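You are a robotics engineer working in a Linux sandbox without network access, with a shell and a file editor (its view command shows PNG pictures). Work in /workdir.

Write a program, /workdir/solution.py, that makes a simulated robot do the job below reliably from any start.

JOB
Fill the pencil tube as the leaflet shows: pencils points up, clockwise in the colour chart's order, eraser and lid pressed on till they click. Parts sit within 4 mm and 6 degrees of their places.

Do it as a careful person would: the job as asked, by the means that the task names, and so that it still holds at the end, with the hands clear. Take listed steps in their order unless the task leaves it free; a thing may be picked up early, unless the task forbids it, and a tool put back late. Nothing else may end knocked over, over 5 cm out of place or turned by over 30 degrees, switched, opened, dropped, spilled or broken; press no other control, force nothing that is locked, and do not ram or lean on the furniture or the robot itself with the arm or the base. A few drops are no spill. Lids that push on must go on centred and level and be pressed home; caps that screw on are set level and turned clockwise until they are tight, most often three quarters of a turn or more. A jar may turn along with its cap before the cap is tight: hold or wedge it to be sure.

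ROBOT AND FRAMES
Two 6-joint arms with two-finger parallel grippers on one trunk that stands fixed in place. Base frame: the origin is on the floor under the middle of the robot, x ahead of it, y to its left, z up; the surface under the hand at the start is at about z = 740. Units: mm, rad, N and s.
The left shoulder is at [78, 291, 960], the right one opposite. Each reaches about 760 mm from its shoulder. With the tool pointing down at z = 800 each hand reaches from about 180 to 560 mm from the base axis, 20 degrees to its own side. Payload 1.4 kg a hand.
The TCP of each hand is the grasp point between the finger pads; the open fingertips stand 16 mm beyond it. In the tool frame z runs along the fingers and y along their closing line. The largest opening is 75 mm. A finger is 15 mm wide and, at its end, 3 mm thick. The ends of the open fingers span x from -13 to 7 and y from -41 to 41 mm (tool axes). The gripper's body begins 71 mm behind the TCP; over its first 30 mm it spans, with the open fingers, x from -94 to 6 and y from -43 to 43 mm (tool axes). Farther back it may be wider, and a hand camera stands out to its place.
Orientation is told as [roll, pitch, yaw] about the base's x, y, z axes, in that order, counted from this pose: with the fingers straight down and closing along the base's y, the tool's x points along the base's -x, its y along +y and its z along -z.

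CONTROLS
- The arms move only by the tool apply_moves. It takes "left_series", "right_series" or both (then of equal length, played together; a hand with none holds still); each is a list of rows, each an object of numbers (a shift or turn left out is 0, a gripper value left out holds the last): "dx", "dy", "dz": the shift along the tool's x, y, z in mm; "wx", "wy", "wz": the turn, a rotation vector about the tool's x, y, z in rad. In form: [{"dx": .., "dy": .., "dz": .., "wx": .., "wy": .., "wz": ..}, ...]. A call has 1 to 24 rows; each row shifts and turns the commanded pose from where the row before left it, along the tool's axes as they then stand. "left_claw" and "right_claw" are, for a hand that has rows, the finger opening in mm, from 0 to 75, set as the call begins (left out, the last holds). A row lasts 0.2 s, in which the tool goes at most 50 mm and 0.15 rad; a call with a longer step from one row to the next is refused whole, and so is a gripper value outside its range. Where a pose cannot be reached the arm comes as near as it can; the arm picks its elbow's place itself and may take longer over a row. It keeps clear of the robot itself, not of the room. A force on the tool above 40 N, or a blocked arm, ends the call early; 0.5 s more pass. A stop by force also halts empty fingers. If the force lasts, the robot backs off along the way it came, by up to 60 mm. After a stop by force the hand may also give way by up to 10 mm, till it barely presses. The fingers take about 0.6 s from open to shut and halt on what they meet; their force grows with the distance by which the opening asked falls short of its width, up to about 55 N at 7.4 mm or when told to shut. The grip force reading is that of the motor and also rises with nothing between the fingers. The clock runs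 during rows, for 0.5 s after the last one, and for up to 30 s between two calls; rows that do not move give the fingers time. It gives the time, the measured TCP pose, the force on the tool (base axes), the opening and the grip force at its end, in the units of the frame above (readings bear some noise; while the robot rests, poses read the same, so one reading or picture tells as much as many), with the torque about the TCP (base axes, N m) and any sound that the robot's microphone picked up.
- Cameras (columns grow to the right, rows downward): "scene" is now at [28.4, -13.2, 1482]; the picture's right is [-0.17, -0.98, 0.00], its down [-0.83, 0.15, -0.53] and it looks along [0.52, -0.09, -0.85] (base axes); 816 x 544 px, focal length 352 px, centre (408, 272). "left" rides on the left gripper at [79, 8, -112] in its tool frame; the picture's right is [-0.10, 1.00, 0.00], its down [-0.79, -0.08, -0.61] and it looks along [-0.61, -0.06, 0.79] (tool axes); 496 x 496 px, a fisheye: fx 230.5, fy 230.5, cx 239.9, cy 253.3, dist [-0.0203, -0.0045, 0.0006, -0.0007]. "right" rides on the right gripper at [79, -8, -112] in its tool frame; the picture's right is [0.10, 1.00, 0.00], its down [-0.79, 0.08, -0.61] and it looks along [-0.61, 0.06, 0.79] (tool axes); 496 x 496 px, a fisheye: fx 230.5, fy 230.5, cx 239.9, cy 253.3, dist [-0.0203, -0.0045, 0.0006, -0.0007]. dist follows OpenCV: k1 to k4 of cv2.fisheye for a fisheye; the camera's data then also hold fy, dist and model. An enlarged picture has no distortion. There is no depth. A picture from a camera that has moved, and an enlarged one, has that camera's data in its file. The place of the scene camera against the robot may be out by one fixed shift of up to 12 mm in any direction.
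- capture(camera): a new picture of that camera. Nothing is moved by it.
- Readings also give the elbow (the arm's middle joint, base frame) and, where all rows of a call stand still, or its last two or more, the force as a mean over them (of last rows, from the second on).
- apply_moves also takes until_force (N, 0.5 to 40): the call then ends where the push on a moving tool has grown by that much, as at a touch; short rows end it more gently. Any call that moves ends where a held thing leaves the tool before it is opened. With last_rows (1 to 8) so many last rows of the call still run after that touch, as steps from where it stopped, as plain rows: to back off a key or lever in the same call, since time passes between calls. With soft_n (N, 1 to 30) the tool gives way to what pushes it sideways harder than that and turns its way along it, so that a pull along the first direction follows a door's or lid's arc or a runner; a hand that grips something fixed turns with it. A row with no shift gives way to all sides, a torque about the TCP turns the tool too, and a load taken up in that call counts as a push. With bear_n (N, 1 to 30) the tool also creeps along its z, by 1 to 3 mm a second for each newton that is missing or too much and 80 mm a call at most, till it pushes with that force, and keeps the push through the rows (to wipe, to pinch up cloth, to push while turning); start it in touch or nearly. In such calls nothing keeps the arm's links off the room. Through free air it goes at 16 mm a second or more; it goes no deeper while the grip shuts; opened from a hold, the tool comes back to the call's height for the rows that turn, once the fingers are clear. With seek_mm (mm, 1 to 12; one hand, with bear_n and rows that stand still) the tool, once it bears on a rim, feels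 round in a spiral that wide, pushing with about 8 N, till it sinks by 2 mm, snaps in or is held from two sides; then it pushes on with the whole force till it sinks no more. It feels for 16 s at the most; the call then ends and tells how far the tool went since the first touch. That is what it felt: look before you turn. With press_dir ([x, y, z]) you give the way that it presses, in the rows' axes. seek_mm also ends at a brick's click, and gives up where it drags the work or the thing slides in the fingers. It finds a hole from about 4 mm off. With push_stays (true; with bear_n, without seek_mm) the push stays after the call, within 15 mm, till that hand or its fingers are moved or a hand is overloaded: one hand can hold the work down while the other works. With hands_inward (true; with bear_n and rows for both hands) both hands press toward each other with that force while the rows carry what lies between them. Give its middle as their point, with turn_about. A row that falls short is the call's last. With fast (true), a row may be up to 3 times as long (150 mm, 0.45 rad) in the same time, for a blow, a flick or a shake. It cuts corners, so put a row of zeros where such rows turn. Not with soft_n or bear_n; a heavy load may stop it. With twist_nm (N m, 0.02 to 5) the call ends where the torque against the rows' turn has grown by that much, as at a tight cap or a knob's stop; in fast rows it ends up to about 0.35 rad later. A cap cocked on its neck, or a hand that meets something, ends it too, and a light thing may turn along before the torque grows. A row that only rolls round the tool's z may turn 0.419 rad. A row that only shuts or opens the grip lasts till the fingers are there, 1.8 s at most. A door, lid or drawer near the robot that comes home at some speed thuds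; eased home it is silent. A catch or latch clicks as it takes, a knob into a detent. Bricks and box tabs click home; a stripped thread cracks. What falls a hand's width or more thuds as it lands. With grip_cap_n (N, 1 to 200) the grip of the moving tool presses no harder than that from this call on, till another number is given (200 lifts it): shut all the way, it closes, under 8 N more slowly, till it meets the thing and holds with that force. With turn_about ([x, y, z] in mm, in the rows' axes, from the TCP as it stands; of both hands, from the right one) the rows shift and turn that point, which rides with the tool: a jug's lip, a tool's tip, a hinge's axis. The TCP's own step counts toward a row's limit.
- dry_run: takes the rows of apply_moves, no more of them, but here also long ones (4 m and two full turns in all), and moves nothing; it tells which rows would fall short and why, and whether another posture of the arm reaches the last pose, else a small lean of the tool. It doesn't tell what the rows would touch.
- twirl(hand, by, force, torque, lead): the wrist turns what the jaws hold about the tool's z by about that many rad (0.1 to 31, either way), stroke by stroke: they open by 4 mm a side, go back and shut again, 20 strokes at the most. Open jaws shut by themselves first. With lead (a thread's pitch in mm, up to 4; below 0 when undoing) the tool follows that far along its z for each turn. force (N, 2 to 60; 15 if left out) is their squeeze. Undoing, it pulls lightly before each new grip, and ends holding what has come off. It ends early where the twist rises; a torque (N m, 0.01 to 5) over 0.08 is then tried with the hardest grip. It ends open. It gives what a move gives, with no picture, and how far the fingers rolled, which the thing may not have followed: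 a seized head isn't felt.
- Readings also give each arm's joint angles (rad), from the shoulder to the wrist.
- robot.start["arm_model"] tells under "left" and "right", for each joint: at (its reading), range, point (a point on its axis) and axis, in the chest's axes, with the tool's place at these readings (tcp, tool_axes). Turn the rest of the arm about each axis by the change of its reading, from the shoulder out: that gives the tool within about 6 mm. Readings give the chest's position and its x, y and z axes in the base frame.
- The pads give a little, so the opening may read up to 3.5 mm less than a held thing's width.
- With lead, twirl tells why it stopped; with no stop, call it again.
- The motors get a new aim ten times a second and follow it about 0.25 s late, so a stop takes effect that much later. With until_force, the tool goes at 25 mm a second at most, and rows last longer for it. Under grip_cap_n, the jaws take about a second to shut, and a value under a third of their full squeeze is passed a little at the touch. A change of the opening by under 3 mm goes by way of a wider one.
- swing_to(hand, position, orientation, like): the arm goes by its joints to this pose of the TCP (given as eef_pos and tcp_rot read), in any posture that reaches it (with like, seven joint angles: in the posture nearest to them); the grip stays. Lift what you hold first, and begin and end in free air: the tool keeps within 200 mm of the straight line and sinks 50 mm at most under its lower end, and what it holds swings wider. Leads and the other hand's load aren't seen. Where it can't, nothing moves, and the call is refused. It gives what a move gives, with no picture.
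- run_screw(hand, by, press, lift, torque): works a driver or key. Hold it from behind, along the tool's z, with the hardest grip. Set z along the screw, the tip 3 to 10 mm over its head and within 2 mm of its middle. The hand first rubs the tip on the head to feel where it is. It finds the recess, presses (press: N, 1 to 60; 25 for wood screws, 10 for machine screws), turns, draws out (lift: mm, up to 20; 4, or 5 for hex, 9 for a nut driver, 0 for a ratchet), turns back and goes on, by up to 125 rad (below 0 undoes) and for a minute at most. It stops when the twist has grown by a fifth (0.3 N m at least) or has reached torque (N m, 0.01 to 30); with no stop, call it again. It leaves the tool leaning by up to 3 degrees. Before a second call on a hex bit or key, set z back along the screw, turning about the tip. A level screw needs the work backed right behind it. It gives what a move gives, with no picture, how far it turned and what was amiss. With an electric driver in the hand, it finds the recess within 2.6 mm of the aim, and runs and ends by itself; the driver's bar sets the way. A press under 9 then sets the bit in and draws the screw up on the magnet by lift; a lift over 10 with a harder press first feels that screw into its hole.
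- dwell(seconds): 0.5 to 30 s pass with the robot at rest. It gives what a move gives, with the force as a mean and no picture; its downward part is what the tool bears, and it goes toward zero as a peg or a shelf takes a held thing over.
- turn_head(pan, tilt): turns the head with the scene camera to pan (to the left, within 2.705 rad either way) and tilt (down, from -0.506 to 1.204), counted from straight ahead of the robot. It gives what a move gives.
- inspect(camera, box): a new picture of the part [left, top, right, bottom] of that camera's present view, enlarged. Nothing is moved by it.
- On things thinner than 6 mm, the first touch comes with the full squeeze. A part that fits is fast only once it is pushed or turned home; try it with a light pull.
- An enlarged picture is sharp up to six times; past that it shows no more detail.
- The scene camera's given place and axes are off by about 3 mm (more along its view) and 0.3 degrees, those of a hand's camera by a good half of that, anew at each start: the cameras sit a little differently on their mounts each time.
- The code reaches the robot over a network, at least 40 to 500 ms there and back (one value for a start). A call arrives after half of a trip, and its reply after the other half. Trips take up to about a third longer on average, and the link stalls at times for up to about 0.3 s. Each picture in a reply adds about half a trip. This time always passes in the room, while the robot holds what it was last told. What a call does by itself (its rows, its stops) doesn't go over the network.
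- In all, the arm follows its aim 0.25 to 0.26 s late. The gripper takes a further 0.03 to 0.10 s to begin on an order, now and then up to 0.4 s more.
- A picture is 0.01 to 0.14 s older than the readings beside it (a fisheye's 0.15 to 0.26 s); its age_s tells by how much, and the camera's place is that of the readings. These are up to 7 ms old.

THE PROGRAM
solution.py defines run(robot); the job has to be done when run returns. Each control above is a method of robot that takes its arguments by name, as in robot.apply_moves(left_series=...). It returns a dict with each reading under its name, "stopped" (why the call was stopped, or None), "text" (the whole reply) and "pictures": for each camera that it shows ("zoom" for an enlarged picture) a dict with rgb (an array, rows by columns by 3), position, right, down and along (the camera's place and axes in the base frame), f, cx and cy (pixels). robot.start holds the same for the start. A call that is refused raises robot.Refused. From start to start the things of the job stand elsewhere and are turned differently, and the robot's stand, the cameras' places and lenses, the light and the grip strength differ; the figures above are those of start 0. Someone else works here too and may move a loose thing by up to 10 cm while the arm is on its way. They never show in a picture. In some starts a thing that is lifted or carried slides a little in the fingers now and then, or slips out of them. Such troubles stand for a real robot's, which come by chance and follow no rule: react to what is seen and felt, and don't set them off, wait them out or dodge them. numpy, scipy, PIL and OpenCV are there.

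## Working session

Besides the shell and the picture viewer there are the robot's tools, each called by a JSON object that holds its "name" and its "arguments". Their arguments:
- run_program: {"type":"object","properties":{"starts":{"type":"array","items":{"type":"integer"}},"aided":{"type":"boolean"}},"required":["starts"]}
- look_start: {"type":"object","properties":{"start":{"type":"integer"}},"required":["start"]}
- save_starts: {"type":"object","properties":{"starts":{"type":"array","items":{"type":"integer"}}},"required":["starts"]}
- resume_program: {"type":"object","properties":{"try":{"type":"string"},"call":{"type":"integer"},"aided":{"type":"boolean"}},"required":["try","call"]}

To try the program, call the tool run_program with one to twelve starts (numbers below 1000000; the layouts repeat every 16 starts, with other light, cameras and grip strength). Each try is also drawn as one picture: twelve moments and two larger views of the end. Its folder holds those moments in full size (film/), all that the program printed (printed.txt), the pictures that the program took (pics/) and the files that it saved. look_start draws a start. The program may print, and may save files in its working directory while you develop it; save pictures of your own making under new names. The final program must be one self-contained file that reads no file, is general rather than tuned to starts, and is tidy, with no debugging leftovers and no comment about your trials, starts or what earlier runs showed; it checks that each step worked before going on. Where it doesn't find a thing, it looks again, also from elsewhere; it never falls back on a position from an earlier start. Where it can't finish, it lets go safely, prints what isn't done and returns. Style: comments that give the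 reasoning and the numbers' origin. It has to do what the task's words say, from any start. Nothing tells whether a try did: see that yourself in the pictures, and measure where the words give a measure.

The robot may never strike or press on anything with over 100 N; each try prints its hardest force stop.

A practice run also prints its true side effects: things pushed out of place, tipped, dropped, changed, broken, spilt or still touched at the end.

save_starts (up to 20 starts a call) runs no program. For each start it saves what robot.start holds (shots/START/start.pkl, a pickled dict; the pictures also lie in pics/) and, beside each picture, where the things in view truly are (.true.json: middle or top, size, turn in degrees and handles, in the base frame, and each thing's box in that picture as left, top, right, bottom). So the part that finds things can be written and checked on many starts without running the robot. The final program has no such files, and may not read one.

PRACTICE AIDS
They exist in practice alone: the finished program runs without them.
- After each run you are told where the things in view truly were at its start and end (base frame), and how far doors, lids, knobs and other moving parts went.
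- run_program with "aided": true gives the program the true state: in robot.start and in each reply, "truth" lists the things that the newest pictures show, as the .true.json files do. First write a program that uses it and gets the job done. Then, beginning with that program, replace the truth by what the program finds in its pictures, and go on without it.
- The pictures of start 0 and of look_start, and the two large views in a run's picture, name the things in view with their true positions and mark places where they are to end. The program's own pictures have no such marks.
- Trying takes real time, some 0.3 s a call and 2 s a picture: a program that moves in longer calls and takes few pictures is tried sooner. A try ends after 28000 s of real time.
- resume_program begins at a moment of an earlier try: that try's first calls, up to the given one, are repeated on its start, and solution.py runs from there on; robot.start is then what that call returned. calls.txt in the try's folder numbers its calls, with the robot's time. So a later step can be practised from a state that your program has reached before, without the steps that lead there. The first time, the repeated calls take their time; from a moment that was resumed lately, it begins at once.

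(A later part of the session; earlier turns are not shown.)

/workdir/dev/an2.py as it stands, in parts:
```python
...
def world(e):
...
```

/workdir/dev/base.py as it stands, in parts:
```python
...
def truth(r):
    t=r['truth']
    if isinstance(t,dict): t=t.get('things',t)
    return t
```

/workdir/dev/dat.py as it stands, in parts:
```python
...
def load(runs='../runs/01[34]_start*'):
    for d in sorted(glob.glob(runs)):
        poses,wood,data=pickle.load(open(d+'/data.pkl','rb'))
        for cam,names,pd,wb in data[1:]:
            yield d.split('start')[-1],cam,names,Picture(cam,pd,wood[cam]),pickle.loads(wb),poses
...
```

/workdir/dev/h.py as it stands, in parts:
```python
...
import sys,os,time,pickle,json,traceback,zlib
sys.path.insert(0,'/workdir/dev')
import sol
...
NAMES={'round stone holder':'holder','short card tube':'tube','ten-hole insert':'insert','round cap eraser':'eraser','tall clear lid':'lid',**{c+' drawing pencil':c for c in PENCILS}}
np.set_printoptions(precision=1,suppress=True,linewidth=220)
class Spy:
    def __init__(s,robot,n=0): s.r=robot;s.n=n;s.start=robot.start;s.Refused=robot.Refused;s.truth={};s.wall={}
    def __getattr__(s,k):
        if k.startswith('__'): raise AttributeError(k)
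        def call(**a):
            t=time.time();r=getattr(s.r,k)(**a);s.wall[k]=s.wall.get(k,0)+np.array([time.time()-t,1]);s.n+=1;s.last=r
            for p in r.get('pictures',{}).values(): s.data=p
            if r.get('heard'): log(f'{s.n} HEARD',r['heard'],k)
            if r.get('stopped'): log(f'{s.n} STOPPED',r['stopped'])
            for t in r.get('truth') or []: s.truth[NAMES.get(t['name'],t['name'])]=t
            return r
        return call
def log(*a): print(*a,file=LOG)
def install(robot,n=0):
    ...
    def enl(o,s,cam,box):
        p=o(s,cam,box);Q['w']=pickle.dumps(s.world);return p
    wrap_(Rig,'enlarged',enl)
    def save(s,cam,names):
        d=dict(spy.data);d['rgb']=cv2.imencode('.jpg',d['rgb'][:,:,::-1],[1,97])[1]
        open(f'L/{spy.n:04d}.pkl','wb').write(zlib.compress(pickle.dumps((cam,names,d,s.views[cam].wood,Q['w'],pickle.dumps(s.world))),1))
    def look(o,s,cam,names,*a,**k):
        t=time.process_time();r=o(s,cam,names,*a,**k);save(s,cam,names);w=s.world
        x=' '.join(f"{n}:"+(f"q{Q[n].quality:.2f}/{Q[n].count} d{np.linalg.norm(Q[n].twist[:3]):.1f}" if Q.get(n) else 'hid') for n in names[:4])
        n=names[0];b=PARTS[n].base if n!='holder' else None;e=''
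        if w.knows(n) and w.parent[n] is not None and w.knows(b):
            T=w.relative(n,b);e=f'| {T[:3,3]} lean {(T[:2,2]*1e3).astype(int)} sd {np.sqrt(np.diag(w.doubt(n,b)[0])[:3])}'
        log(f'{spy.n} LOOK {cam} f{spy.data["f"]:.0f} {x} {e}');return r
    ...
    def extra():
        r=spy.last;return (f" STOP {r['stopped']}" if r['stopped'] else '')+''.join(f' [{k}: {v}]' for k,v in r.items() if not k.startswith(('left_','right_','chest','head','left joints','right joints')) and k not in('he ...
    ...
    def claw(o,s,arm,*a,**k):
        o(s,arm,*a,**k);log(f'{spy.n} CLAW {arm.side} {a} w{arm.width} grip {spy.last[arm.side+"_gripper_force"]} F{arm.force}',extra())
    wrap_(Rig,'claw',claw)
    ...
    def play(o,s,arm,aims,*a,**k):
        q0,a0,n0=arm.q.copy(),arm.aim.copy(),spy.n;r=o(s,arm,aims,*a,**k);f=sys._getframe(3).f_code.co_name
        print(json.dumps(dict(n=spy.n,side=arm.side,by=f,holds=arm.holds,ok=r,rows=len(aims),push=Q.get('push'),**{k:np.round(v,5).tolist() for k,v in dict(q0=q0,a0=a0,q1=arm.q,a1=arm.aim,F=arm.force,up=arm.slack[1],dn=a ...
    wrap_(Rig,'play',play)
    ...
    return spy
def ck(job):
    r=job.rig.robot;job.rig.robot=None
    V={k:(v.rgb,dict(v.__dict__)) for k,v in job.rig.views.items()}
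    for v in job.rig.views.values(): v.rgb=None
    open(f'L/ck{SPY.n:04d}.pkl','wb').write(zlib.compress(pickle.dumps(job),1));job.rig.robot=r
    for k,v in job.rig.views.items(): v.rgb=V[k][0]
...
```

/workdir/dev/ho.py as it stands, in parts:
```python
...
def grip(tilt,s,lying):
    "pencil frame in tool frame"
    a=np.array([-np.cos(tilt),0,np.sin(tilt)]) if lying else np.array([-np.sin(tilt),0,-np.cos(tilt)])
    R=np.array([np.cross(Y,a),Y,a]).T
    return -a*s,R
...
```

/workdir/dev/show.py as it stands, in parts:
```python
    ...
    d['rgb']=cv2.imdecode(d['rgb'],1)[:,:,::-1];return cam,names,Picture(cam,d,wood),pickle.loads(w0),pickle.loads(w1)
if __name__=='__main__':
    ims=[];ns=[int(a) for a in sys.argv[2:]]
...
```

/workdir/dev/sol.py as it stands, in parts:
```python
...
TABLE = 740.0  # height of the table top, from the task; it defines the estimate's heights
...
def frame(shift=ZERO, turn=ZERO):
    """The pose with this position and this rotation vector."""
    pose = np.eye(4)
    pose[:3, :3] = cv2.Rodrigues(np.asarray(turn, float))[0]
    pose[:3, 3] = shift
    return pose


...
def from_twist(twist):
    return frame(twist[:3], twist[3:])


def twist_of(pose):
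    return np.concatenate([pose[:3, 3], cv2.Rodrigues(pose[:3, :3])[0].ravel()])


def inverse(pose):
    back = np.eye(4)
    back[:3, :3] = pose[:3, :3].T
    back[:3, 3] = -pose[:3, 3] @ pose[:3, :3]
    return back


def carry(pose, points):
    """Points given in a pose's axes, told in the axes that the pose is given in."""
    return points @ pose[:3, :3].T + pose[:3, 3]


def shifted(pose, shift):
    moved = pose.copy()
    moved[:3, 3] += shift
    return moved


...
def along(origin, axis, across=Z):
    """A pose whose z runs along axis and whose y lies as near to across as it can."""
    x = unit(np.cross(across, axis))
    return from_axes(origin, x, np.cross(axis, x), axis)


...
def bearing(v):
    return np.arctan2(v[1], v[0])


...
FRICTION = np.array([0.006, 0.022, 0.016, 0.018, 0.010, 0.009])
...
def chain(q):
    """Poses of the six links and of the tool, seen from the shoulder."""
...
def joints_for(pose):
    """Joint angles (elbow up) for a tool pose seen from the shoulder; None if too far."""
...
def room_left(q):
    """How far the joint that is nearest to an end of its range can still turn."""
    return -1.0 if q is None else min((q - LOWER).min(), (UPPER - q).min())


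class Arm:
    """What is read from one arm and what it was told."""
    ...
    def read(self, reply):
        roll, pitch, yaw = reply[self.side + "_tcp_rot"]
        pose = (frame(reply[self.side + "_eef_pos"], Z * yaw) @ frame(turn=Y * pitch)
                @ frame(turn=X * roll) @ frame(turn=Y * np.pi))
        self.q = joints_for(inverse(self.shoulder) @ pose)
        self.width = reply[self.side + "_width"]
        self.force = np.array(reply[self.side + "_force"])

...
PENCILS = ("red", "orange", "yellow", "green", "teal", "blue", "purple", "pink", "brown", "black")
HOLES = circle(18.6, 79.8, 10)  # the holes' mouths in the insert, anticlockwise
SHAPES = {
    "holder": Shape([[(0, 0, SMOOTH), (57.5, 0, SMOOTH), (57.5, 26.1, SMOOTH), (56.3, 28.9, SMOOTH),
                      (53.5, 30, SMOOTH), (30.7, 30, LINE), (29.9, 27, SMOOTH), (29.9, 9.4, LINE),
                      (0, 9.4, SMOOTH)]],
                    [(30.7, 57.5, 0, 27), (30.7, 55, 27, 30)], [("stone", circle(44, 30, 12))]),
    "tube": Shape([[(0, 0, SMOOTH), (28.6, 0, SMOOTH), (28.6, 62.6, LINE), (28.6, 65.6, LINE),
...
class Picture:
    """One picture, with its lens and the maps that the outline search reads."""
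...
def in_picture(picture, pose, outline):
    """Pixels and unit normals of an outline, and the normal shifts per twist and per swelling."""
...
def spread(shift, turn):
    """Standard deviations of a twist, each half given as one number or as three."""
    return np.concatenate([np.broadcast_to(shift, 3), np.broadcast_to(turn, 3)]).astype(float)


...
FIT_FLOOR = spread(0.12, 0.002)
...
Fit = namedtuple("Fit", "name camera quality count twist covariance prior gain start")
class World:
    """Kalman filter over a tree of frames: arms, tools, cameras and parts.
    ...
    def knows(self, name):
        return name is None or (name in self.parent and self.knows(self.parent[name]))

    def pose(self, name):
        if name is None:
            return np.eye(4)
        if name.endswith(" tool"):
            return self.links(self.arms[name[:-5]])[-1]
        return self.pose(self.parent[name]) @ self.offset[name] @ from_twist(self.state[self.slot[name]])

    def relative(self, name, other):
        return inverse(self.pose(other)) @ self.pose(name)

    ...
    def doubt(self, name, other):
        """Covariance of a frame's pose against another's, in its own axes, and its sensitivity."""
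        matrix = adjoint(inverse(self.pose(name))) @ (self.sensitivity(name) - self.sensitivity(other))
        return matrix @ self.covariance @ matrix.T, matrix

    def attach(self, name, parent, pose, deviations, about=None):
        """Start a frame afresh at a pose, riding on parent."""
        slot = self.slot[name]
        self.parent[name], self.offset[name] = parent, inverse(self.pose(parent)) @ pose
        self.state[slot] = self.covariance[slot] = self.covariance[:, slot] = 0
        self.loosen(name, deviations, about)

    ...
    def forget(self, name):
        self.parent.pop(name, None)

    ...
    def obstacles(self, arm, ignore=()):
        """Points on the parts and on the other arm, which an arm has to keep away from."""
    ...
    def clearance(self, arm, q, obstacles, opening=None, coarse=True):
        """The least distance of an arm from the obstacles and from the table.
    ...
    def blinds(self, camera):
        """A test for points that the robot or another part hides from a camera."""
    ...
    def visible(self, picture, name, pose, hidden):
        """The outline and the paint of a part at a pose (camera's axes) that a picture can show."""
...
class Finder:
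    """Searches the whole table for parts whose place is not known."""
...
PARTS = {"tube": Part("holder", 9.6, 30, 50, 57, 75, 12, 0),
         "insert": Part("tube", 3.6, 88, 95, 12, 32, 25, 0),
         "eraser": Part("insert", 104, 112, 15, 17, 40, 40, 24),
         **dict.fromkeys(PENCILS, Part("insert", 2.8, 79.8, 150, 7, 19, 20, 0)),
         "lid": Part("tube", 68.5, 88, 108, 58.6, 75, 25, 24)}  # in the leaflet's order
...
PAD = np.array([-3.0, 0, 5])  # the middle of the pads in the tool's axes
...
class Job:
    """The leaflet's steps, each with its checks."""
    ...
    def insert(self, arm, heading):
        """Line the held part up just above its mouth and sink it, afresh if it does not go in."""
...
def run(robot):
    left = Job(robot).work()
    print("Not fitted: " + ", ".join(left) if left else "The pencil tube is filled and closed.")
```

{"name": "run_program", "arguments": {"starts": [0,1,3,7,10,12], "aided": true}}

```text
start 0: the program ran to its end; ended at 96 s after 52 calls; force stops 0; side effects: pt tube is still touched; picture: runs/018_start0/film.png
truly, at the start (base frame, mm): round stone holder middle [500.0, -155.0, 755.0], turned -93.0 degrees; short card tube middle [336.0, -186.0, 784.0], turned -6.0 degrees; ten-hole insert middle [665.0, -321.0, 796.0], turned 175.0 degrees; red drawing pencil middle [519.0, 103.0, 761.0], turned -89.0 degrees; orange drawing pencil middle [521.0, 7.0, 761.0], turned -89.0 degrees; yellow drawing pencil middle [519.0, 175.0, 761.0], turned -89.0 degrees; green drawing pencil middle [520.0, 55.0, 761.0], turned -89.0 degrees; teal drawing pencil middle [521.0, -41.0, 761.0], turned -89.0 degrees; blue drawing pencil middle [519.0, 127.0, 761.0], turned -89.0 degrees; purple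 drawing pencil middle [520.0, 31.0, 761.0], turned -89.0 degrees; pink drawing pencil middle [519.0, 151.0, 761.0], turned -89.0 degrees; brown drawing pencil middle [521.0, -17.0, 761.0], turned -89.0 degrees; black drawing pencil middle [520.0, 79.0, 761.0], turned -89.0 degrees; round cap eraser middle [642.0, -141.0, 752.0], turned 79.0 degrees; tall clear lid middle [569.0, -530.0, 801.0], turned -104.0 degrees; pencil tray middle [520.0, 67.0, 750.0], turned -89.0 degrees
truly, at the end (base frame, mm): round stone holder middle [500.0, -155.0, 755.0], turned -93.0 degrees; short card tube middle [501.0, -155.0, 808.0], turned 6.0 degrees; ten-hole insert middle [665.0, -321.0, 796.0], turned 175.0 degrees; red drawing pencil middle [519.0, 103.0, 761.0], turned -89.0 degrees; orange drawing pencil middle [521.0, 7.0, 761.0], turned -89.0 degrees; yellow drawing pencil middle [519.0, 175.0, 761.0], turned -89.0 degrees; green drawing pencil middle [520.0, 55.0, 761.0], turned -89.0 degrees; teal drawing pencil middle [521.0, -41.0, 761.0], turned -89.0 degrees; blue drawing pencil middle [519.0, 127.0, 761.0], turned -89.0 degrees; purple drawing pencil middle [520.0, 31.0, 761.0], turned -89.0 degrees; pink drawing pencil middle [519.0, 151.0, 761.0], turned -89.0 degrees; brown drawing pencil middle [521.0, -17.0, 761.0], turned -89.0 degrees; black drawing pencil middle [520.0, 79.0, 761.0], turned -89.0 degrees; round cap eraser middle [642.0, -141.0, 752.0], turned 79.0 degrees; tall clear lid middle [569.0, -530.0, 801.0], turned -104.0 degrees; tube tray middle [515.0, -340.0, 747.0], turned -90.0 degrees
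CRASH

start 1: the program ran to its end; ended at 154 s after 93 calls; force stops 0; side effects: pt insert is still touched; picture: runs/018_start1/film.png
truly, at the start (base frame, mm): round stone holder middle [533.0, -146.0, 755.0], turned -92.0 degrees; short card tube middle [654.0, -231.0, 784.0], turned -140.0 degrees; ten-hole insert middle [370.0, -213.0, 796.0], turned 157.0 degrees; red drawing pencil middle [520.0, 101.0, 761.0], turned -90.0 degrees; orange drawing pencil middle [520.0, 5.0, 761.0], turned -90.0 degrees; yellow drawing pencil middle [520.0, 173.0, 761.0], turned -90.0 degrees; green drawing pencil middle [520.0, 53.0, 761.0], turned -90.0 degrees; teal drawing pencil middle [520.0, -43.0, 761.0], turned -90.0 degrees; blue drawing pencil middle [520.0, 125.0, 761.0], turned -90.0 degrees; purple drawing pencil middle [520.0, 29.0, 761.0], turned -90.0 degrees; pink drawing pencil middle [520.0, 149.0, 761.0], turned -90.0 degrees; brown drawing pencil middle [520.0, -19.0, 761.0], turned -90.0 degrees; black drawing pencil middle [520.0, 77.0, 761.0], turned -90.0 degrees; round cap eraser middle [615.0, -499.0, 752.0], turned -48.0 degrees; tall clear lid middle [660.0, -364.0, 801.0], turned -88.0 degrees; tube tray middle [515.0, -340.0, 747.0], turned -90.0 degrees
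truly, at the end (base frame, mm): round stone holder middle [533.0, -146.0, 755.0], turned -92.0 degrees; short card tube middle [533.0, -146.0, 795.0], turned -94.0 degrees; ten-hole insert middle [536.0, -145.0, 894.0], turned -178.0 degrees; red drawing pencil middle [520.0, 101.0, 761.0], turned -90.0 degrees; orange drawing pencil middle [520.0, 5.0, 761.0], turned -90.0 degrees; yellow drawing pencil middle [520.0, 173.0, 761.0], turned -90.0 degrees; green drawing pencil middle [520.0, 53.0, 761.0], turned -90.0 degrees; teal drawing pencil middle [520.0, -43.0, 761.0], turned -90.0 degrees; blue drawing pencil middle [520.0, 125.0, 761.0], turned -90.0 degrees; purple drawing pencil middle [520.0, 29.0, 761.0], turned -90.0 degrees; pink drawing pencil middle [520.0, 149.0, 761.0], turned -90.0 degrees; brown drawing pencil middle [520.0, -19.0, 761.0], turned -90.0 degrees; black drawing pencil middle [520.0, 77.0, 761.0], turned -90.0 degrees; round cap eraser middle [615.0, -499.0, 752.0], turned -48.0 degrees; tall clear lid middle [660.0, -364.0, 801.0], turned -88.0 degrees; tube tray middle [515.0, -340.0, 747.0], turned -90.0 degrees
CRASH

start 3: the program ran to its end; ended at 100 s after 47 calls; force stops 0; side effects: pt tube is still touched; picture: runs/018_start3/film.png
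truly, at the start (base frame, mm): round stone holder middle [505.0, -155.0, 755.0], turned -87.0 degrees; short card tube middle [514.0, -407.0, 790.0], turned -50.0 degrees; ten-hole insert middle [393.0, -124.0, 796.0], turned -9.0 degrees; red drawing pencil middle [520.0, 101.0, 761.0], turned -90.0 degrees; orange drawing pencil middle [520.0, 5.0, 761.0], turned -90.0 degrees; yellow drawing pencil middle [520.0, 173.0, 761.0], turned -90.0 degrees; green drawing pencil middle [520.0, 53.0, 761.0], turned -90.0 degrees; teal drawing pencil middle [520.0, -43.0, 761.0], turned -90.0 degrees; blue drawing pencil middle [520.0, 125.0, 761.0], turned -90.0 degrees; purple drawing pencil middle [520.0, 29.0, 761.0], turned -90.0 degrees; pink drawing pencil middle [520.0, 149.0, 761.0], turned -90.0 degrees; brown drawing pencil middle [520.0, -19.0, 761.0], turned -90.0 degrees; black drawing pencil middle [520.0, 77.0, 761.0], turned -90.0 degrees; round cap eraser middle [673.0, -240.0, 752.0], turned -68.0 degrees; tall clear lid middle [650.0, -318.0, 801.0], turned -161.0 degrees; tube tray middle [515.0, -340.0, 747.0], turned -90.0 degrees
truly, at the end (base frame, mm): round stone holder middle [505.0, -155.0, 755.0], turned -87.0 degrees; short card tube middle [507.0, -153.0, 813.0], turned 7.0 degrees; ten-hole insert middle [393.0, -124.0, 796.0], turned -9.0 degrees; red drawing pencil middle [520.0, 101.0, 761.0], turned -90.0 degrees; orange drawing pencil middle [520.0, 5.0, 761.0], turned -90.0 degrees; yellow drawing pencil middle [520.0, 173.0, 761.0], turned -90.0 degrees; green drawing pencil middle [520.0, 53.0, 761.0], turned -90.0 degrees; teal drawing pencil middle [520.0, -43.0, 761.0], turned -90.0 degrees; blue drawing pencil middle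 [520.0, 125.0, 761.0], turned -90.0 degrees; purple drawing pencil middle [520.0, 29.0, 761.0], turned -90.0 degrees; pink drawing pencil middle [520.0, 149.0, 761.0], turned -90.0 degrees; brown drawing pencil middle [520.0, -19.0, 761.0], turned -90.0 degrees; black drawing pencil middle [520.0, 77.0, 761.0], turned -90.0 degrees; round cap eraser middle [673.0, -240.0, 752.0], turned -68.0 degrees; tall clear lid middle [650.0, -318.0, 801.0], turned -161.0 degrees; tube tray middle [515.0, -340.0, 747.0], turned -90.0 degrees
CRASH

start 7: the program ran to its end; ended at 93 s after 50 calls; force stops 0; side effects: pt tube is still touched; picture: runs/018_start7/film.png
truly, at the start (base frame, mm): round stone holder middle [557.0, -253.0, 755.0], turned -84.0 degrees; short card tube middle [642.0, -437.0, 784.0], turned 66.0 degrees; ten-hole insert middle [621.0, -634.0, 796.0], turned -110.0 degrees; red drawing pencil middle [519.0, -3.0, 761.0], turned -90.0 degrees; orange drawing pencil middle [519.0, -99.0, 761.0], turned -90.0 degrees; yellow drawing pencil middle [520.0, 69.0, 761.0], turned -90.0 degrees; green drawing pencil middle [519.0, -51.0, 761.0], turned -90.0 degrees; teal drawing pencil middle [519.0, -147.0, 761.0], turned -90.0 degrees; blue drawing pencil middle [520.0, 21.0, 761.0], turned -90.0 degrees; purple drawing pencil middle [519.0, -75.0, 761.0], turned -90.0 degrees; pink drawing pencil middle [520.0, 45.0, 761.0], turned -90.0 degrees; brown drawing pencil middle [519.0, -123.0, 761.0], turned -90.0 degrees; black drawing pencil middle [519.0, -27.0, 761.0], turned -90.0 degrees; round cap eraser middle [553.0, -516.0, 758.0], turned -28.0 degrees; tall clear lid middle [366.0, -352.0, 801.0], turned -145.0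 degrees; pencil tray middle [520.0, -39.0, 750.0], turned -90.0 degrees
truly, at the end (base frame, mm): round stone holder middle [557.0, -253.0, 755.0], turned -84.0 degrees; short card tube middle [557.0, -254.0, 806.0], turned 134.0 degrees; ten-hole insert middle [621.0, -634.0, 796.0], turned -110.0 degrees; red drawing pencil middle [519.0, -3.0, 761.0], turned -90.0 degrees; orange drawing pencil middle [519.0, -99.0, 761.0], turned -90.0 degrees; yellow drawing pencil middle [520.0, 69.0, 761.0], turned -90.0 degrees; green drawing pencil middle [519.0, -51.0, 761.0], turned -90.0 degrees; teal drawing pencil middle [519.0, -147.0, 761.0], turned -90.0 degrees; blue drawing pencil middle [520.0, 21.0, 761.0], turned -90.0 degrees; purple drawing pencil middle [519.0, -75.0, 761.0], turned -90.0 degrees; pink drawing pencil middle [520.0, 45.0, 761.0], turned -90.0 degrees; brown drawing pencil middle [519.0, -123.0, 761.0], turned -90.0 degrees; black drawing pencil middle [519.0, -27.0, 761.0], turned -90.0 degrees; round cap eraser middle [553.0, -516.0, 758.0], turned -28.0 degrees; tall clear lid middle [366.0, -352.0, 801.0], turned -145.0 degrees; tube tray middle [515.0, -440.0, 747.0], turned -90.0 degrees
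CRASH

start 10: the program ran to its end; ended at 96 s after 48 calls; force stops 0; side effects: pt tube is still touched; picture: runs/018_start10/film.png
truly, at the start (base frame, mm): round stone holder middle [525.0, -152.0, 755.0], turned -86.0 degrees; short card tube middle [384.0, -123.0, 784.0], turned -180.0 degrees; ten-hole insert middle [525.0, -390.0, 802.0], turned -107.0 degrees; red drawing pencil middle [528.0, 99.0, 761.0], turned -90.0 degrees; orange drawing pencil middle [528.0, 3.0, 761.0], turned -90.0 degrees; yellow drawing pencil middle [528.0, 171.0, 761.0], turned -90.0 degrees; green drawing pencil middle [528.0, 51.0, 761.0], turned -90.0 degrees; teal drawing pencil middle [528.0, -45.0, 761.0], turned -90.0 degrees; blue drawing pencil middle [528.0, 123.0, 761.0], turned -90.0 degrees; purple drawing pencil middle [528.0, 27.0, 761.0], turned -90.0 degrees; pink drawing pencil middle [528.0, 147.0, 761.0], turned -90.0 degrees; brown drawing pencil middle [528.0, -21.0, 761.0], turned -90.0 degrees; black drawing pencil middle [528.0, 75.0, 761.0], turned -90.0 degrees; round cap eraser middle [440.0, -369.0, 758.0], turned -158.0 degrees; tall clear lid middle [645.0, -165.0, 801.0], turned 12.0 degrees; tube tray middle [514.0, -348.0, 747.0], turned -94.0 degrees
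truly, at the end (base frame, mm): round stone holder middle [525.0, -152.0, 755.0], turned -86.0 degrees; short card tube middle [524.0, -152.0, 808.0], turned -169.0 degrees; ten-hole insert middle [525.0, -390.0, 802.0], turned -107.0 degrees; red drawing pencil middle [528.0, 99.0, 761.0], turned -90.0 degrees; orange drawing pencil middle [528.0, 3.0, 761.0], turned -90.0 degrees; yellow drawing pencil middle [528.0, 171.0, 761.0], turned -90.0 degrees; green drawing pencil middle [528.0, 51.0, 761.0], turned -90.0 degrees; teal drawing pencil middle [528.0, -45.0, 761.0], turned -90.0 degrees; blue drawing pencil middle [528.0, 123.0, 761.0], turned -90.0 degrees; purple drawing pencil middle [528.0, 27.0, 761.0], turned -90.0 degrees; pink drawing pencil middle [528.0, 147.0, 761.0], turned -90.0 degrees; brown drawing pencil middle [528.0, -21.0, 761.0], turned -90.0 degrees; black drawing pencil middle [528.0, 75.0, 761.0], turned -90.0 degrees; round cap eraser middle [440.0, -369.0, 758.0], turned -158.0 degrees; tall clear lid middle [645.0, -165.0, 801.0], turned 12.0 degrees; tube tray middle [514.0, -348.0, 747.0], turned -94.0 degrees
CRASH

start 12: the program ran to its end; ended at 115 s after 49 calls; force stops 0; side effects: pt tube is still touched; picture: runs/018_start12/film.png
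truly, at the start (base frame, mm): round stone holder middle [500.0, -150.0, 755.0], turned -80.0 degrees; short card tube middle [323.0, -425.0, 784.0], turned -16.0 degrees; ten-hole insert middle [308.0, -122.0, 796.0], turned 134.0 degrees; red drawing pencil middle [520.0, 101.0, 761.0], turned -90.0 degrees; orange drawing pencil middle [520.0, 5.0, 761.0], turned -90.0 degrees; yellow drawing pencil middle [520.0, 173.0, 761.0], turned -90.0 degrees; green drawing pencil middle [520.0, 53.0, 761.0], turned -90.0 degrees; teal drawing pencil middle [520.0, -43.0, 761.0], turned -90.0 degrees; blue drawing pencil middle [520.0, 125.0, 761.0], turned -90.0 degrees; purple drawing pencil middle [520.0, 29.0, 761.0], turned -90.0 degrees; pink drawing pencil middle [520.0, 149.0, 761.0], turned -90.0 degrees; brown drawing pencil middle [520.0, -19.0, 761.0], turned -90.0 degrees; black drawing pencil middle [520.0, 77.0, 761.0], turned -90.0 degrees; round cap eraser middle [535.0, -499.0, 752.0], turned 116.0 degrees; tall clear lid middle [478.0, -325.0, 807.0], turned -6.0 degrees; pencil tray middle [520.0, 65.0, 750.0], turned -90.0 degrees
truly, at the end (base frame, mm): round stone holder middle [500.0, -150.0, 755.0], turned -80.0 degrees; short card tube middle [500.0, -150.0, 807.0], turned 59.0 degrees; ten-hole insert middle [308.0, -122.0, 796.0], turned 134.0 degrees; red drawing pencil middle [520.0, 101.0, 761.0], turned -90.0 degrees; orange drawing pencil middle [520.0, 5.0, 761.0], turned -90.0 degrees; yellow drawing pencil middle [520.0, 173.0, 761.0], turned -90.0 degrees; green drawing pencil middle [520.0, 53.0, 761.0], turned -90.0 degrees; teal drawing pencil middle [520.0, -43.0, 761.0], turned -90.0 degrees; blue drawing pencil middle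 [520.0, 125.0, 761.0], turned -90.0 degrees; purple drawing pencil middle [520.0, 29.0, 761.0], turned -90.0 degrees; pink drawing pencil middle [520.0, 149.0, 761.0], turned -90.0 degrees; brown drawing pencil middle [520.0, -19.0, 761.0], turned -90.0 degrees; black drawing pencil middle [520.0, 77.0, 761.0], turned -90.0 degrees; round cap eraser middle [535.0, -499.0, 752.0], turned 116.0 degrees; tall clear lid middle [478.0, -325.0, 807.0], turned -6.0 degrees; tube tray middle [515.0, -340.0, 747.0], turned -90.0 degrees
CRASH
```

```bash
cd /workdir/runs; tail -n 16 018_start0/log.txt | cut -c1-150; grep -h CONFIRM 018*/log.txt | awk '{print $3,$4,$5}' | sort | awk '{a[$1]=a[$1]" "($2=="True"?"":"!")substr($3,2)} END{for(k in a)print k,a[k]}'
```

```text
49  sr 0.6 -0.4 -0.9 -0.3 > -0.2 -0.2 -0.1 r 1 2 142 
50  sr 0.6 -0.2 -0.2 -0.1 > -0.1 0.1 -0.0 r 3 2 147 
50 == sink 0.7692631340986831
51  sr 0.6 -0.1 0.1 -4.0 > 1.5 0.6 0.3 r 4 -6 146 F -3 -1 2 push 0 z 28.2 
52  sr 0.6 1.5 0.6 -6.4 > -0.4 0.2 -2.2 r 4 -4 146 F -1 -1 2 push 0 z 24.0 
Traceback (most recent call last):
TypeError: Object of type int64 is not JSON serializable

wall 210.7496223449707 {'apply_moves': array([47.9, 22. ]), 'inspect': array([75.8, 30. ])} cpu 43.933851925
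orange  0.63 0.68 0.72 0.75 0.78 0.79
insert  0.42 0.61 0.83 0.83 0.89 0.93
eraser  0.88 0.91 0.91 0.94 0.96 0.96
purple  0.67 0.68 0.71 0.73 0.74 0.75
brown  0.68 0.68 0.7 0.72 0.72 0.74
red  0.67 0.69 0.71 0.71 0.77 0.81
lid  0.97 0.98 0.98 0.98 0.99 0.99
yellow  0.74 0.78 0.79 0.8 0.82 0.83
pink  0.76 0.79 0.79 0.81 0.85 0.87
tube  0.81 0.88 0.88 0.92 0.93 0.94
holder  0.79 0.84 0.85 0.85 0.87 0.89
black  0.69 0.7 0.7 0.71 0.77 0.87
teal  0.66 0.68 0.69 0.7 0.72 0.76
green  0.65 0.69 0.73 0.77 0.78 0.84
blue  0.68 0.74 0.76 0.76 0.8 0.87
```

```bash
cd /workdir/dev; sed -i "s/push=Q.get('push'),/push=None if Q.get('push') is None else float(Q['push']),/" h.py
cat > mock.py <<'E'
"""offline stand-in: ideal kinematics + friction, fits from the truth. usage: mock.py starts.. [-e event]"""
import sys,os,glob,json,pickle,time,traceback
sys.path.insert(0,'/workdir/dev')
import h,sol
from h import *
rng=np.random.default_rng(1)
def truths(s):
    T={}
    for k in range(s%16,48,16):
        for f in glob.glob(f'/workdir/shots/{k}/pics/*true.json'):
            for t in json.load(open(f))['things']: T.setdefault(NAMES.get(t['name'],t['name']),t)
    T.update({k:v for k,v in json.load(open('/workdir/dev/extra.json')).get(str(s%16),{}).items() if k not in T})
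    P={}
    for n,t in T.items():
        if n in PENCILS:
            a=np.radians(t['yaw']+90);ax=np.array([np.cos(a),np.sin(a),0]);P[n]=along(np.array(t['centre'])+Z*.4-87.5*ax,ax,np.cross(Z,ax))
        elif n in SHAPES: P[n]=frame([*t['centre'][:2],t['foot_top_z'][0]],Z*np.radians(t['yaw']))
    return P
class Mock:
    class Refused(Exception): pass
    def __init__(s,n,events=()):
        s.start=pickle.load(open(f'/workdir/shots/{n}/start.pkl','rb'));s.arms={k:Arm(k,s.start) for k in('left','right')}
        s.views={k:Picture(k,v) for k,v in s.start['pictures'].items()};s.w=World(s.arms,s.views);s.t=0;s.events=list(events);s.gap={};s.n=0
        P=truths(n);s.missing=[k for k in SHAPES if k not in P]
        for k,p in P.items(): s.w.attach(k,None,p,np.zeros(6))
        s.snapped=set();s.grip={k:None for k in s.arms}
    def put(s,n,parent,pose): s.w.attach(n,parent,pose,np.zeros(6))
    def apply_moves(s,**k):
        r={'stopped':None,'text':''};w=s.w;s.n+=1
        for side,arm in s.arms.items():
            rows=k.get(side+'_series')
            if not rows: continue
            assert 1<=len(rows)<=24
            c=k.get(side+'_claw');other=s.arms['left' if side=='right' else 'right']
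            if c is not None:
                assert 0<=c<=75
                if c>0:
                    arm.width=c;n=s.grip[side];s.grip[side]=arm.holds=None
                    if n and s.grip[other.side]!=n:
                        b=PARTS[n].base;T=w.relative(n,b);m=min(HOLES,key=lambda x:np.hypot(*(x-T[:3,3])[:2])) if n in PENCILS else Z*PARTS[n].mouth
                        if np.hypot(*(T[:3,3]-m)[:2])<3 and T[2,3]<m[2]: s.put(n,b,w.pose(b)@frame([*m[:2],PARTS[n].seat],Z*bearing(T[:,0])))
                        else: p=w.pose(n);s.put(n,None,p);log('MOCK set down',n,p[:3,3],p[:3,2])
                elif not s.grip[side]:
                    arm.width=0.;pad=carry(w.pose(side+' tool'),PAD)
                    for n in PARTS:
                        p=carry(inverse(w.pose(n)),pad) if w.knows(n) else [99]*3
                        if np.hypot(*p[:2])<11 and 0<p[2]<SHAPES[n].height and not(n=='tube' and p[2]>80):
                            arm.width=PARTS[n].width-.5;s.grip[side]=arm.holds=n;other.holds=None if other.holds==n else other.holds;s.put(n,side+' tool',w.pose(n))
            cmd=chain(arm.aim)[-1]
            for row in rows:
                tw=np.array([row.get(x,0) for x in('dx','dy','dz','wx','wy','wz')]);assert np.linalg.norm(tw[:3])<=50 and np.linalg.norm(tw[3:])<=.15,tw
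                cmd=cmd@from_twist(tw);a=joints_for(cmd);s.t+=.2
                if a is None or room_left(a)<0: r['row out of reach']=1;arm.aim=arm.q.copy();break
                arm.aim=a;F=FRICTION+.0007*rng.standard_normal(6);arm.q=np.where(abs(a-arm.q)>FRICTION+1e-4,a-np.sign(a-arm.q)*F,arm.q)
                if len(rows)>6:
                    pad=carry(w.pose(side+' tool'),PAD)
                    g=w.clearance(arm,arm.q,w.obstacles(arm,[other.holds]))
                    if g<8: s.gap[s.n]=min(s.gap.get(s.n,99),round(float(g)))
            n=arm.holds
            if n and PARTS[n].press and n not in s.snapped and w.knows(PARTS[n].base):
                T=w.relative(n,PARTS[n].base)
                if np.hypot(*T[:2,3])<3 and T[2,3]<PARTS[n].seat+.8: r['heard']='snap';s.snapped.add(n)
            for e in list(s.events):
                if e(s,arm,r): s.events.remove(e)
        for side,arm in s.arms.items():
            T=w.pose(side+' tool')@frame(turn=-Y*np.pi)
            r.update({side+'_eef_pos':T[:3,3].tolist(),side+'_tcp_rot':[np.arctan2(T[2,1],T[2,2]),-np.arcsin(T[2,0]),np.arctan2(T[1,0],T[0,0])],side+'_width':arm.width,side+'_force':[0,0,0],side+'_gripper_force':0})
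        r['time']=round(s.t,1);return r
    def data(s,camera,T,**k):
        d=dict(s.start['pictures'][camera]);d.update(position=T[:3,3],right=T[:3,0],down=T[:3,1],along=T[:3,2],**k);return d
    def capture(s,camera): return {'pictures':{camera:s.data(camera,s.w.pose(camera))}}
    def inspect(s,camera,box):
        v=s.views[camera];l,t,r,b=box;assert r>l and b>t and l>=0 and t>=0 and r<=v.size[0] and b<=v.size[1],box
        if v.fisheye is not None: raise_=max(np.hypot(x-v.centre[0],y-v.centre[1]) for x in(l,r) for y in(t,b))>250;assert not raise_,box
        k=min(v.size[0]/(r-l),v.size[1]/(b-t));c=np.array([l+r,t+b])/2
        if v.fisheye is None: return {'pictures':{'zoom':s.data(camera,s.w.pose(camera),f=v.focal*k,cx=(v.centre[0]-c[0])*k+v.size[0]/2,cy=(v.centre[1]-c[1])*k+v.size[1]/2)}}
        u=(c-v.centre)/v.focal;T=s.w.pose(camera)@frame(turn=np.array([-u[1],u[0],0]))
        return {'pictures':{'zoom':s.data(camera,T,f=v.size[0]/2/np.tan(max(r-l,b-t)/2/v.focal),cx=248,cy=248,model=None)}}
def fit(s,pic,name):
    start=s.relative(name,pic.camera);prior,m=s.doubt(name,pic.camera);prior+=np.diag(FIT_FLOOR**2)
    o,_=s.visible(pic,name,start,s.blinds(pic.camera))
    if len(o.points)<10: return None
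    true=M.w.relative(name,pic.camera);tw=twist_of(inverse(start)@true)
    if name!='insert': tw=twist_of(inverse(start)@true@frame(turn=-Z*bearing((inverse(start)@true)[:,0])))
    else: a=bearing((inverse(start)@true)[:,0]);tw=twist_of(inverse(start)@true@frame(turn=-Z*round(a/.62832)*.62832))
    _,_,S,_=in_picture(pic,start,o);N=S.T@S/(0.6+.08*np.linalg.norm(S[:,:3],axis=1).mean())**2*.5;C=np.linalg.inv(np.linalg.inv(prior)+N);est=C@N@tw
    ok=est@np.linalg.solve(prior,est)<25
    return Fit(name,pic.camera,.8 if ok else .3,len(S),est,C,prior,s.covariance@m.T@np.linalg.inv(prior),start)
def find(s,names,pictures,racked=False):
    list(pictures)
    for n in names:
        s.world.forget(n)
        if M.w.knows(n) and M.w.parent[n] is None: s.world.attach(n,None,M.w.pose(n),spread(3,.004));s.rig.look('scene',[n])
    return all(s.world.knows(n) for n in names)
def moved(name,d):
    def e(s,arm,r):
        if np.linalg.norm(s.w.pose(arm.side+' tool')[:3,3]-s.w.pose(name)[:3,3])<(260 if name=='holder' else 200) and (name=='holder')==bool(arm.holds):
            s.put(name,None,shifted(s.w.pose(name),np.array(d)));log('MOCK moved',name);return 1
    return e
def drop(name,place,yaw,lying=True,after=6):
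    c=[0]
    def e(s,arm,r):
        c[0]+=arm.holds==name
        if c[0]>after:
            ax=np.array([np.cos(yaw),np.sin(yaw),0]);s.put(name,None,along(np.array([*place,TABLE+SHAPES[name].radius]),ax,np.cross(Z,ax)) if lying else frame([*place,TABLE]))
            s.grip[arm.side]=arm.holds=None;arm.width=0.;r['stopped']='left the tool';arm.aim=arm.q.copy();log('MOCK dropped',name);return 1
    return e
if __name__=='__main__':
    a=sys.argv[1:];ev=a[a.index('-e')+1] if '-e' in a else '';only=a[a.index('-p')+1].split(',') if '-p' in a else None
    n=int(a[0]);d=f'/workdir/mock/{n}';os.makedirs(d,exist_ok=True);os.chdir(d)
    World.fit=fit;Finder.find=find;h.LIGHT=True
    if only: 
        o=Job.persist;Job.persist=lambda s,k:o(s,k) if k in only or k not in PENCILS else True
    M=Mock(n,eval('['+ev+']'));t=time.time()
    try: sol.run(install(M))
    except Exception: print(traceback.format_exc(limit=-3))
    print('start',n,'calls',h.SPY.n,'t',round(time.time()-t),'missing',M.missing,'gaps',sorted(M.gap.items(),key=lambda x:x[1])[:4])
E
python - <<'E'
s=open('/workdir/dev/h.py').read()
s=s.replace("    def save(s,cam,names):\n","    def save(s,cam,names):\n        if LIGHT: return\n").replace("def ck(job):\n","def ck(job):\n    if LIGHT: return\n").replace("class Spy:","LIGHT=False\nclass Spy:")
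s=s.replace("p=o(s,cam,box);Q['w']=pickle.dumps(s.world);return p","p=o(s,cam,box);Q['w']=LIGHT or pickle.dumps(s.world);return p")
open('/workdir/dev/h.py','w').write(s)
E
echo '{}' > extra.json; python - <<'E'
import mock
for s in range(16): 
    P=mock.truths(s);print(s,[k for k in mock.SHAPES if k not in P],*[f'{k[0]}{P[k][:2,3].astype(int).tolist()}' for k in('holder','tube','insert','eraser','lid','teal','yellow') if k in P])
E
export OMP_NUM_THREADS=1 OPENBLAS_NUM_THREADS=1; python mock.py 0 -p red,orange
```

```text
0 [] h[500, -155] t[336, -186] i[665, -321] e[642, -141] l[569, -530] t[433, -42] y[431, 173]
1 [] h[533, -146] t[654, -231] i[370, -213] e[615, -499] l[660, -364] t[432, -43] y[432, 173]
2 [] h[459, -99] t[550, -284] i[378, -262] e[649, -183] l[422, -488] t[432, 7] y[432, 223]
3 [] h[505, -155] t[514, -407] i[393, -124] e[673, -240] l[650, -318] t[432, -43] y[432, 173]
4 [] h[515, -50] t[551, -214] i[484, -303] e[419, -77] l[652, -217] t[428, 59] y[443, 274]
5 [] h[375, -151] t[606, -151] i[350, -323] e[570, -552] l[652, -503] t[432, -43] y[432, 173]
6 [] h[503, -148] t[637, -201] i[650, -385] e[493, -423] l[485, -294] t[432, -43] y[432, 173]
7 [] h[557, -253] t[642, -437] i[621, -634] e[553, -516] l[366, -352] t[431, -147] y[432, 69]
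8 [] h[525, -153] t[569, -305] i[358, -390] e[625, -531] l[401, -142] t[457, -47] y[437, 167]
9 [] h[631, 131] t[392, 103] i[704, -21] e[632, -125] l[566, -28] t[477, 133] y[325, 286]
10 [] h[525, -152] t[384, -123] i[525, -390] e[440, -369] l[645, -165] t[440, -45] y[440, 171]
11 [] h[516, -101] t[534, -219] i[370, -318] e[603, -162] l[640, -312] t[471, 0] y[440, 213]
12 [] h[500, -150] t[323, -425] i[308, -122] e[535, -499] l[478, -325] t[432, -43] y[432, 173]
13 [] h[627, -152] t[519, -206] i[345, -509] e[510, -147] l[532, -371] t[432, -43] y[432, 173]
14 [] h[557, -150] t[320, -299] i[600, -533] e[400, -125] l[456, -390] t[432, -43] y[432, 173]
15 [] h[505, -148] t[315, -288] i[507, -340] e[411, -411] l[645, -267] t[443, -35] y[463, 179]
29 tube: the right camera does not show the tube where it was
42 tube: the right camera does not show the tube where it was
55 tube: the right camera does not show the tube where it was
68 tube: the right camera does not show the tube where it was
81 tube: the right camera does not show the tube where it was
94 tube: the right camera does not show the tube where it was
94 Not fitted: tube, insert, eraser, red, orange, yellow, green, teal, blue, purple, pink, brown, black, lid
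start 0 calls 94 t 21 missing [] gaps []
```

```bash
cd /workdir/dev; sed -n '16,28p' ../mock/0/log.txt | cut -c1-150; python - <<'E'
import glob,json
f=sorted(glob.glob('/workdir/runs/018_start0/pics/*zoom.json'))
for x in (f[0],f[-2]): print(open(x).read().replace('\n','')[:420])
E
```

```text
22 LOOK scene f2107 brown:q0.80/58 d0.0 
23 LOOK scene f2107 black:q0.80/58 d0.0 
23 == fit tube
24 LOOK scene f2107 tube:q0.80/160 d0.0 
24 == take tube 75
25 TRAVEL right t=8.6 to [ 294.6 -203.   898.6] room 0.51 w75.0 
26 LOOK right f557 tube:q0.80/92 d0.0 
27  sr 6.0 8.3 3.4 -24.1 > -0.2 -0.2 -0.6 r -1 1 0 
28  sr 6.0 8.1 3.2 -24.6 > -0.1 -0.2 -0.6 r -1 1 0 
29 LOOK right f791 tube:q0.30/88 d12.0 
29 PRINT tube: the right camera does not show the tube where it was
29 == recover
31 CLAW right (75,) w75 grip 0 F[0 0 0] 
{"position": [28.4, -13.2, 1482.0], "right": [-0.1744, -0.9847, 0.0], "down": [-0.8332, 0.1476, -0.5328], "along": [0.5247, -0.0929, -0.8462], "f": 879.4, "cx": 879.6, "cy": 346.9, "age_s": 0.091}
{"position": [399.0, -239.9, 877.2], "right": [-0.6729, 0.7389, -0.036], "down": [0.1504, 0.1843, 0.9713], "along": [0.7243, 0.6482, -0.2351], "f": 747.3, "cx": 235.2, "cy": 519.4, "age_s": 0.204}
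```

```bash
cd /workdir/dev; python - <<'E'
s=open('mock.py').read()
a=s.index("        u=(c-v.centre)/v.focal");b=s.index("def fit(")
s=s[:a]+'''        u=(np.array([[x,y] for x in(l,r) for y in(t,b)])-v.centre)/v.focal;a=np.linalg.norm(u,axis=1,keepdims=True)+1e-9;u=u*np.tan(a*(1+.022*a*a))/a
        f=496/np.ptp(u,axis=0).max();m=(u.max(0)+u.min(0))/2
        return {'pictures':{'zoom':s.data(camera,s.w.pose(camera),f=f,cx=248-f*m[0],cy=248-f*m[1],model=None)}}
'''+s[b:]
open('mock.py','w').write(s)
E
export OMP_NUM_THREADS=1 OPENBLAS_NUM_THREADS=1; seq 0 15 | xargs -P2 -I{} sh -c 'python mock.py {} -p red,yellow,teal,black 2>&1 | tail -n 5 | cut -c1-140'
```

```text
398 The pencil tube is filled and closed.
start 1 calls 398 t 37 missing [] gaps []
402 The pencil tube is filled and closed.
start 0 calls 402 t 40 missing [] gaps []
401 The pencil tube is filled and closed.
start 2 calls 401 t 35 missing [] gaps []
400 The pencil tube is filled and closed.
start 3 calls 400 t 33 missing [] gaps []
    r=spy.last;return (f" STOP {r['stopped']}" if r['stopped'] else '')+''.join(f' [{k}: {v}]' for k,v in r.items() if not k.startswith(('le
                                                  ~^^^^^^^^^^^
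KeyError: 'stopped'

start 4 calls 275 t 23 missing [] gaps []
399 The pencil tube is filled and closed.
start 5 calls 399 t 33 missing [] gaps []
400 The pencil tube is filled and closed.
start 6 calls 400 t 35 missing [] gaps []
399 The pencil tube is filled and closed.
start 7 calls 399 t 29 missing [] gaps []
105 eraser: no arm reaches both the eraser and the insert
107 eraser: no arm reaches both the eraser and the insert
109 eraser: no arm reaches both the eraser and the insert
109 Not fitted: eraser, red, orange, yellow, green, teal, blue, purple, pink, brown, black, lid
start 9 calls 109 t 18 missing [] gaps []
391 The pencil tube is filled and closed.
start 8 calls 391 t 32 missing [] gaps []
398 The pencil tube is filled and closed.
start 10 calls 398 t 29 missing [] gaps []
400 The pencil tube is filled and closed.
start 11 calls 400 t 30 missing [] gaps []
393 The pencil tube is filled and closed.
start 12 calls 393 t 28 missing [] gaps []
281 teal: the right arm cannot reach that far
283 teal: the right arm cannot reach that far
285 teal: the right arm cannot reach that far
285 Not fitted: teal, blue, purple, pink, brown, black, lid
start 13 calls 285 t 19 missing [] gaps []
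281 teal: the right arm cannot reach that far
283 teal: the right arm cannot reach that far
285 teal: the right arm cannot reach that far
285 Not fitted: teal, blue, purple, pink, brown, black, lid
start 14 calls 285 t 19 missing [] gaps []
398 The pencil tube is filled and closed.
start 15 calls 398 t 24 missing [] gaps []
```

```bash
cd /workdir/dev; sed -i "s/if r\['stopped'\] else ''/if r.get('stopped') else ''/" h.py; for s in 4 13 14; do echo $s; grep -v ' s[lr] ' ../mock/$s/log.txt | grep -m1 -B9 -E 'PRINT|Traceback' | cut -c1-140; done
```

```text
4
13
259 TRAVEL right t=169.2 to [ 392.4 -202.9 1140.9] room 0.93 w30.0 
260 LOOK right f388 teal:q0.80/47 d0.5 | [-115.1  181.9  246.9] lean [-149 -773] sd [2.  2.3 2.5]
263 LOOK right f370 teal:q0.80/44 d0.1 | [-115.1  181.9  246.9] lean [-149 -773] sd [1.9 2.2 2.4]
265 LOOK right f327 teal:q0.80/44 d0.0 | [-115.1  181.9  246.8] lean [-149 -773] sd [1.9 2.1 2.4]
267 LOOK right f304 teal:q0.80/44 d0.0 | [-115.1  181.9  246.8] lean [-149 -773] sd [1.9 2.1 2.4]
268 CLAW right (0, 20) w6.5 grip 0 F[0 0 0] 
269 CLAW left (30,) w30 grip 0 F[0 0 0] 
273 TRAVEL left t=179.2 to [ 251.   539.  1053.2] room 0.74 w30.0 
273 == approach 0.8553227207034726
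273 PRINT teal: the right arm cannot reach that far
14
259 TRAVEL right t=168.6 to [ 424.7 -222.7 1165.3] room 0.70 w30.0 
260 LOOK right f504 teal:q0.80/45 d1.0 | [139.3  75.4 258.3] lean [-776    0] sd [2.  2.3 2.5]
263 LOOK right f489 teal:q0.80/45 d0.1 | [139.3  75.4 258.3] lean [-776    0] sd [1.9 2.2 2.4]
265 LOOK right f438 teal:q0.80/45 d0.0 | [139.3  75.4 258.4] lean [-776    0] sd [1.9 2.1 2.3]
267 LOOK right f403 teal:q0.80/43 d0.0 | [139.3  75.4 258.4] lean [-776    0] sd [1.9 2.  2.3]
268 CLAW right (0, 20) w6.5 grip 0 F[0 0 0] 
269 CLAW left (30,) w30 grip 0 F[0 0 0] 
273 TRAVEL left t=178.6 to [ 248.9  540.7 1054.9] room 0.74 w30.0 
273 == approach 0.593094794755659
273 PRINT teal: the right arm cannot reach that far
```

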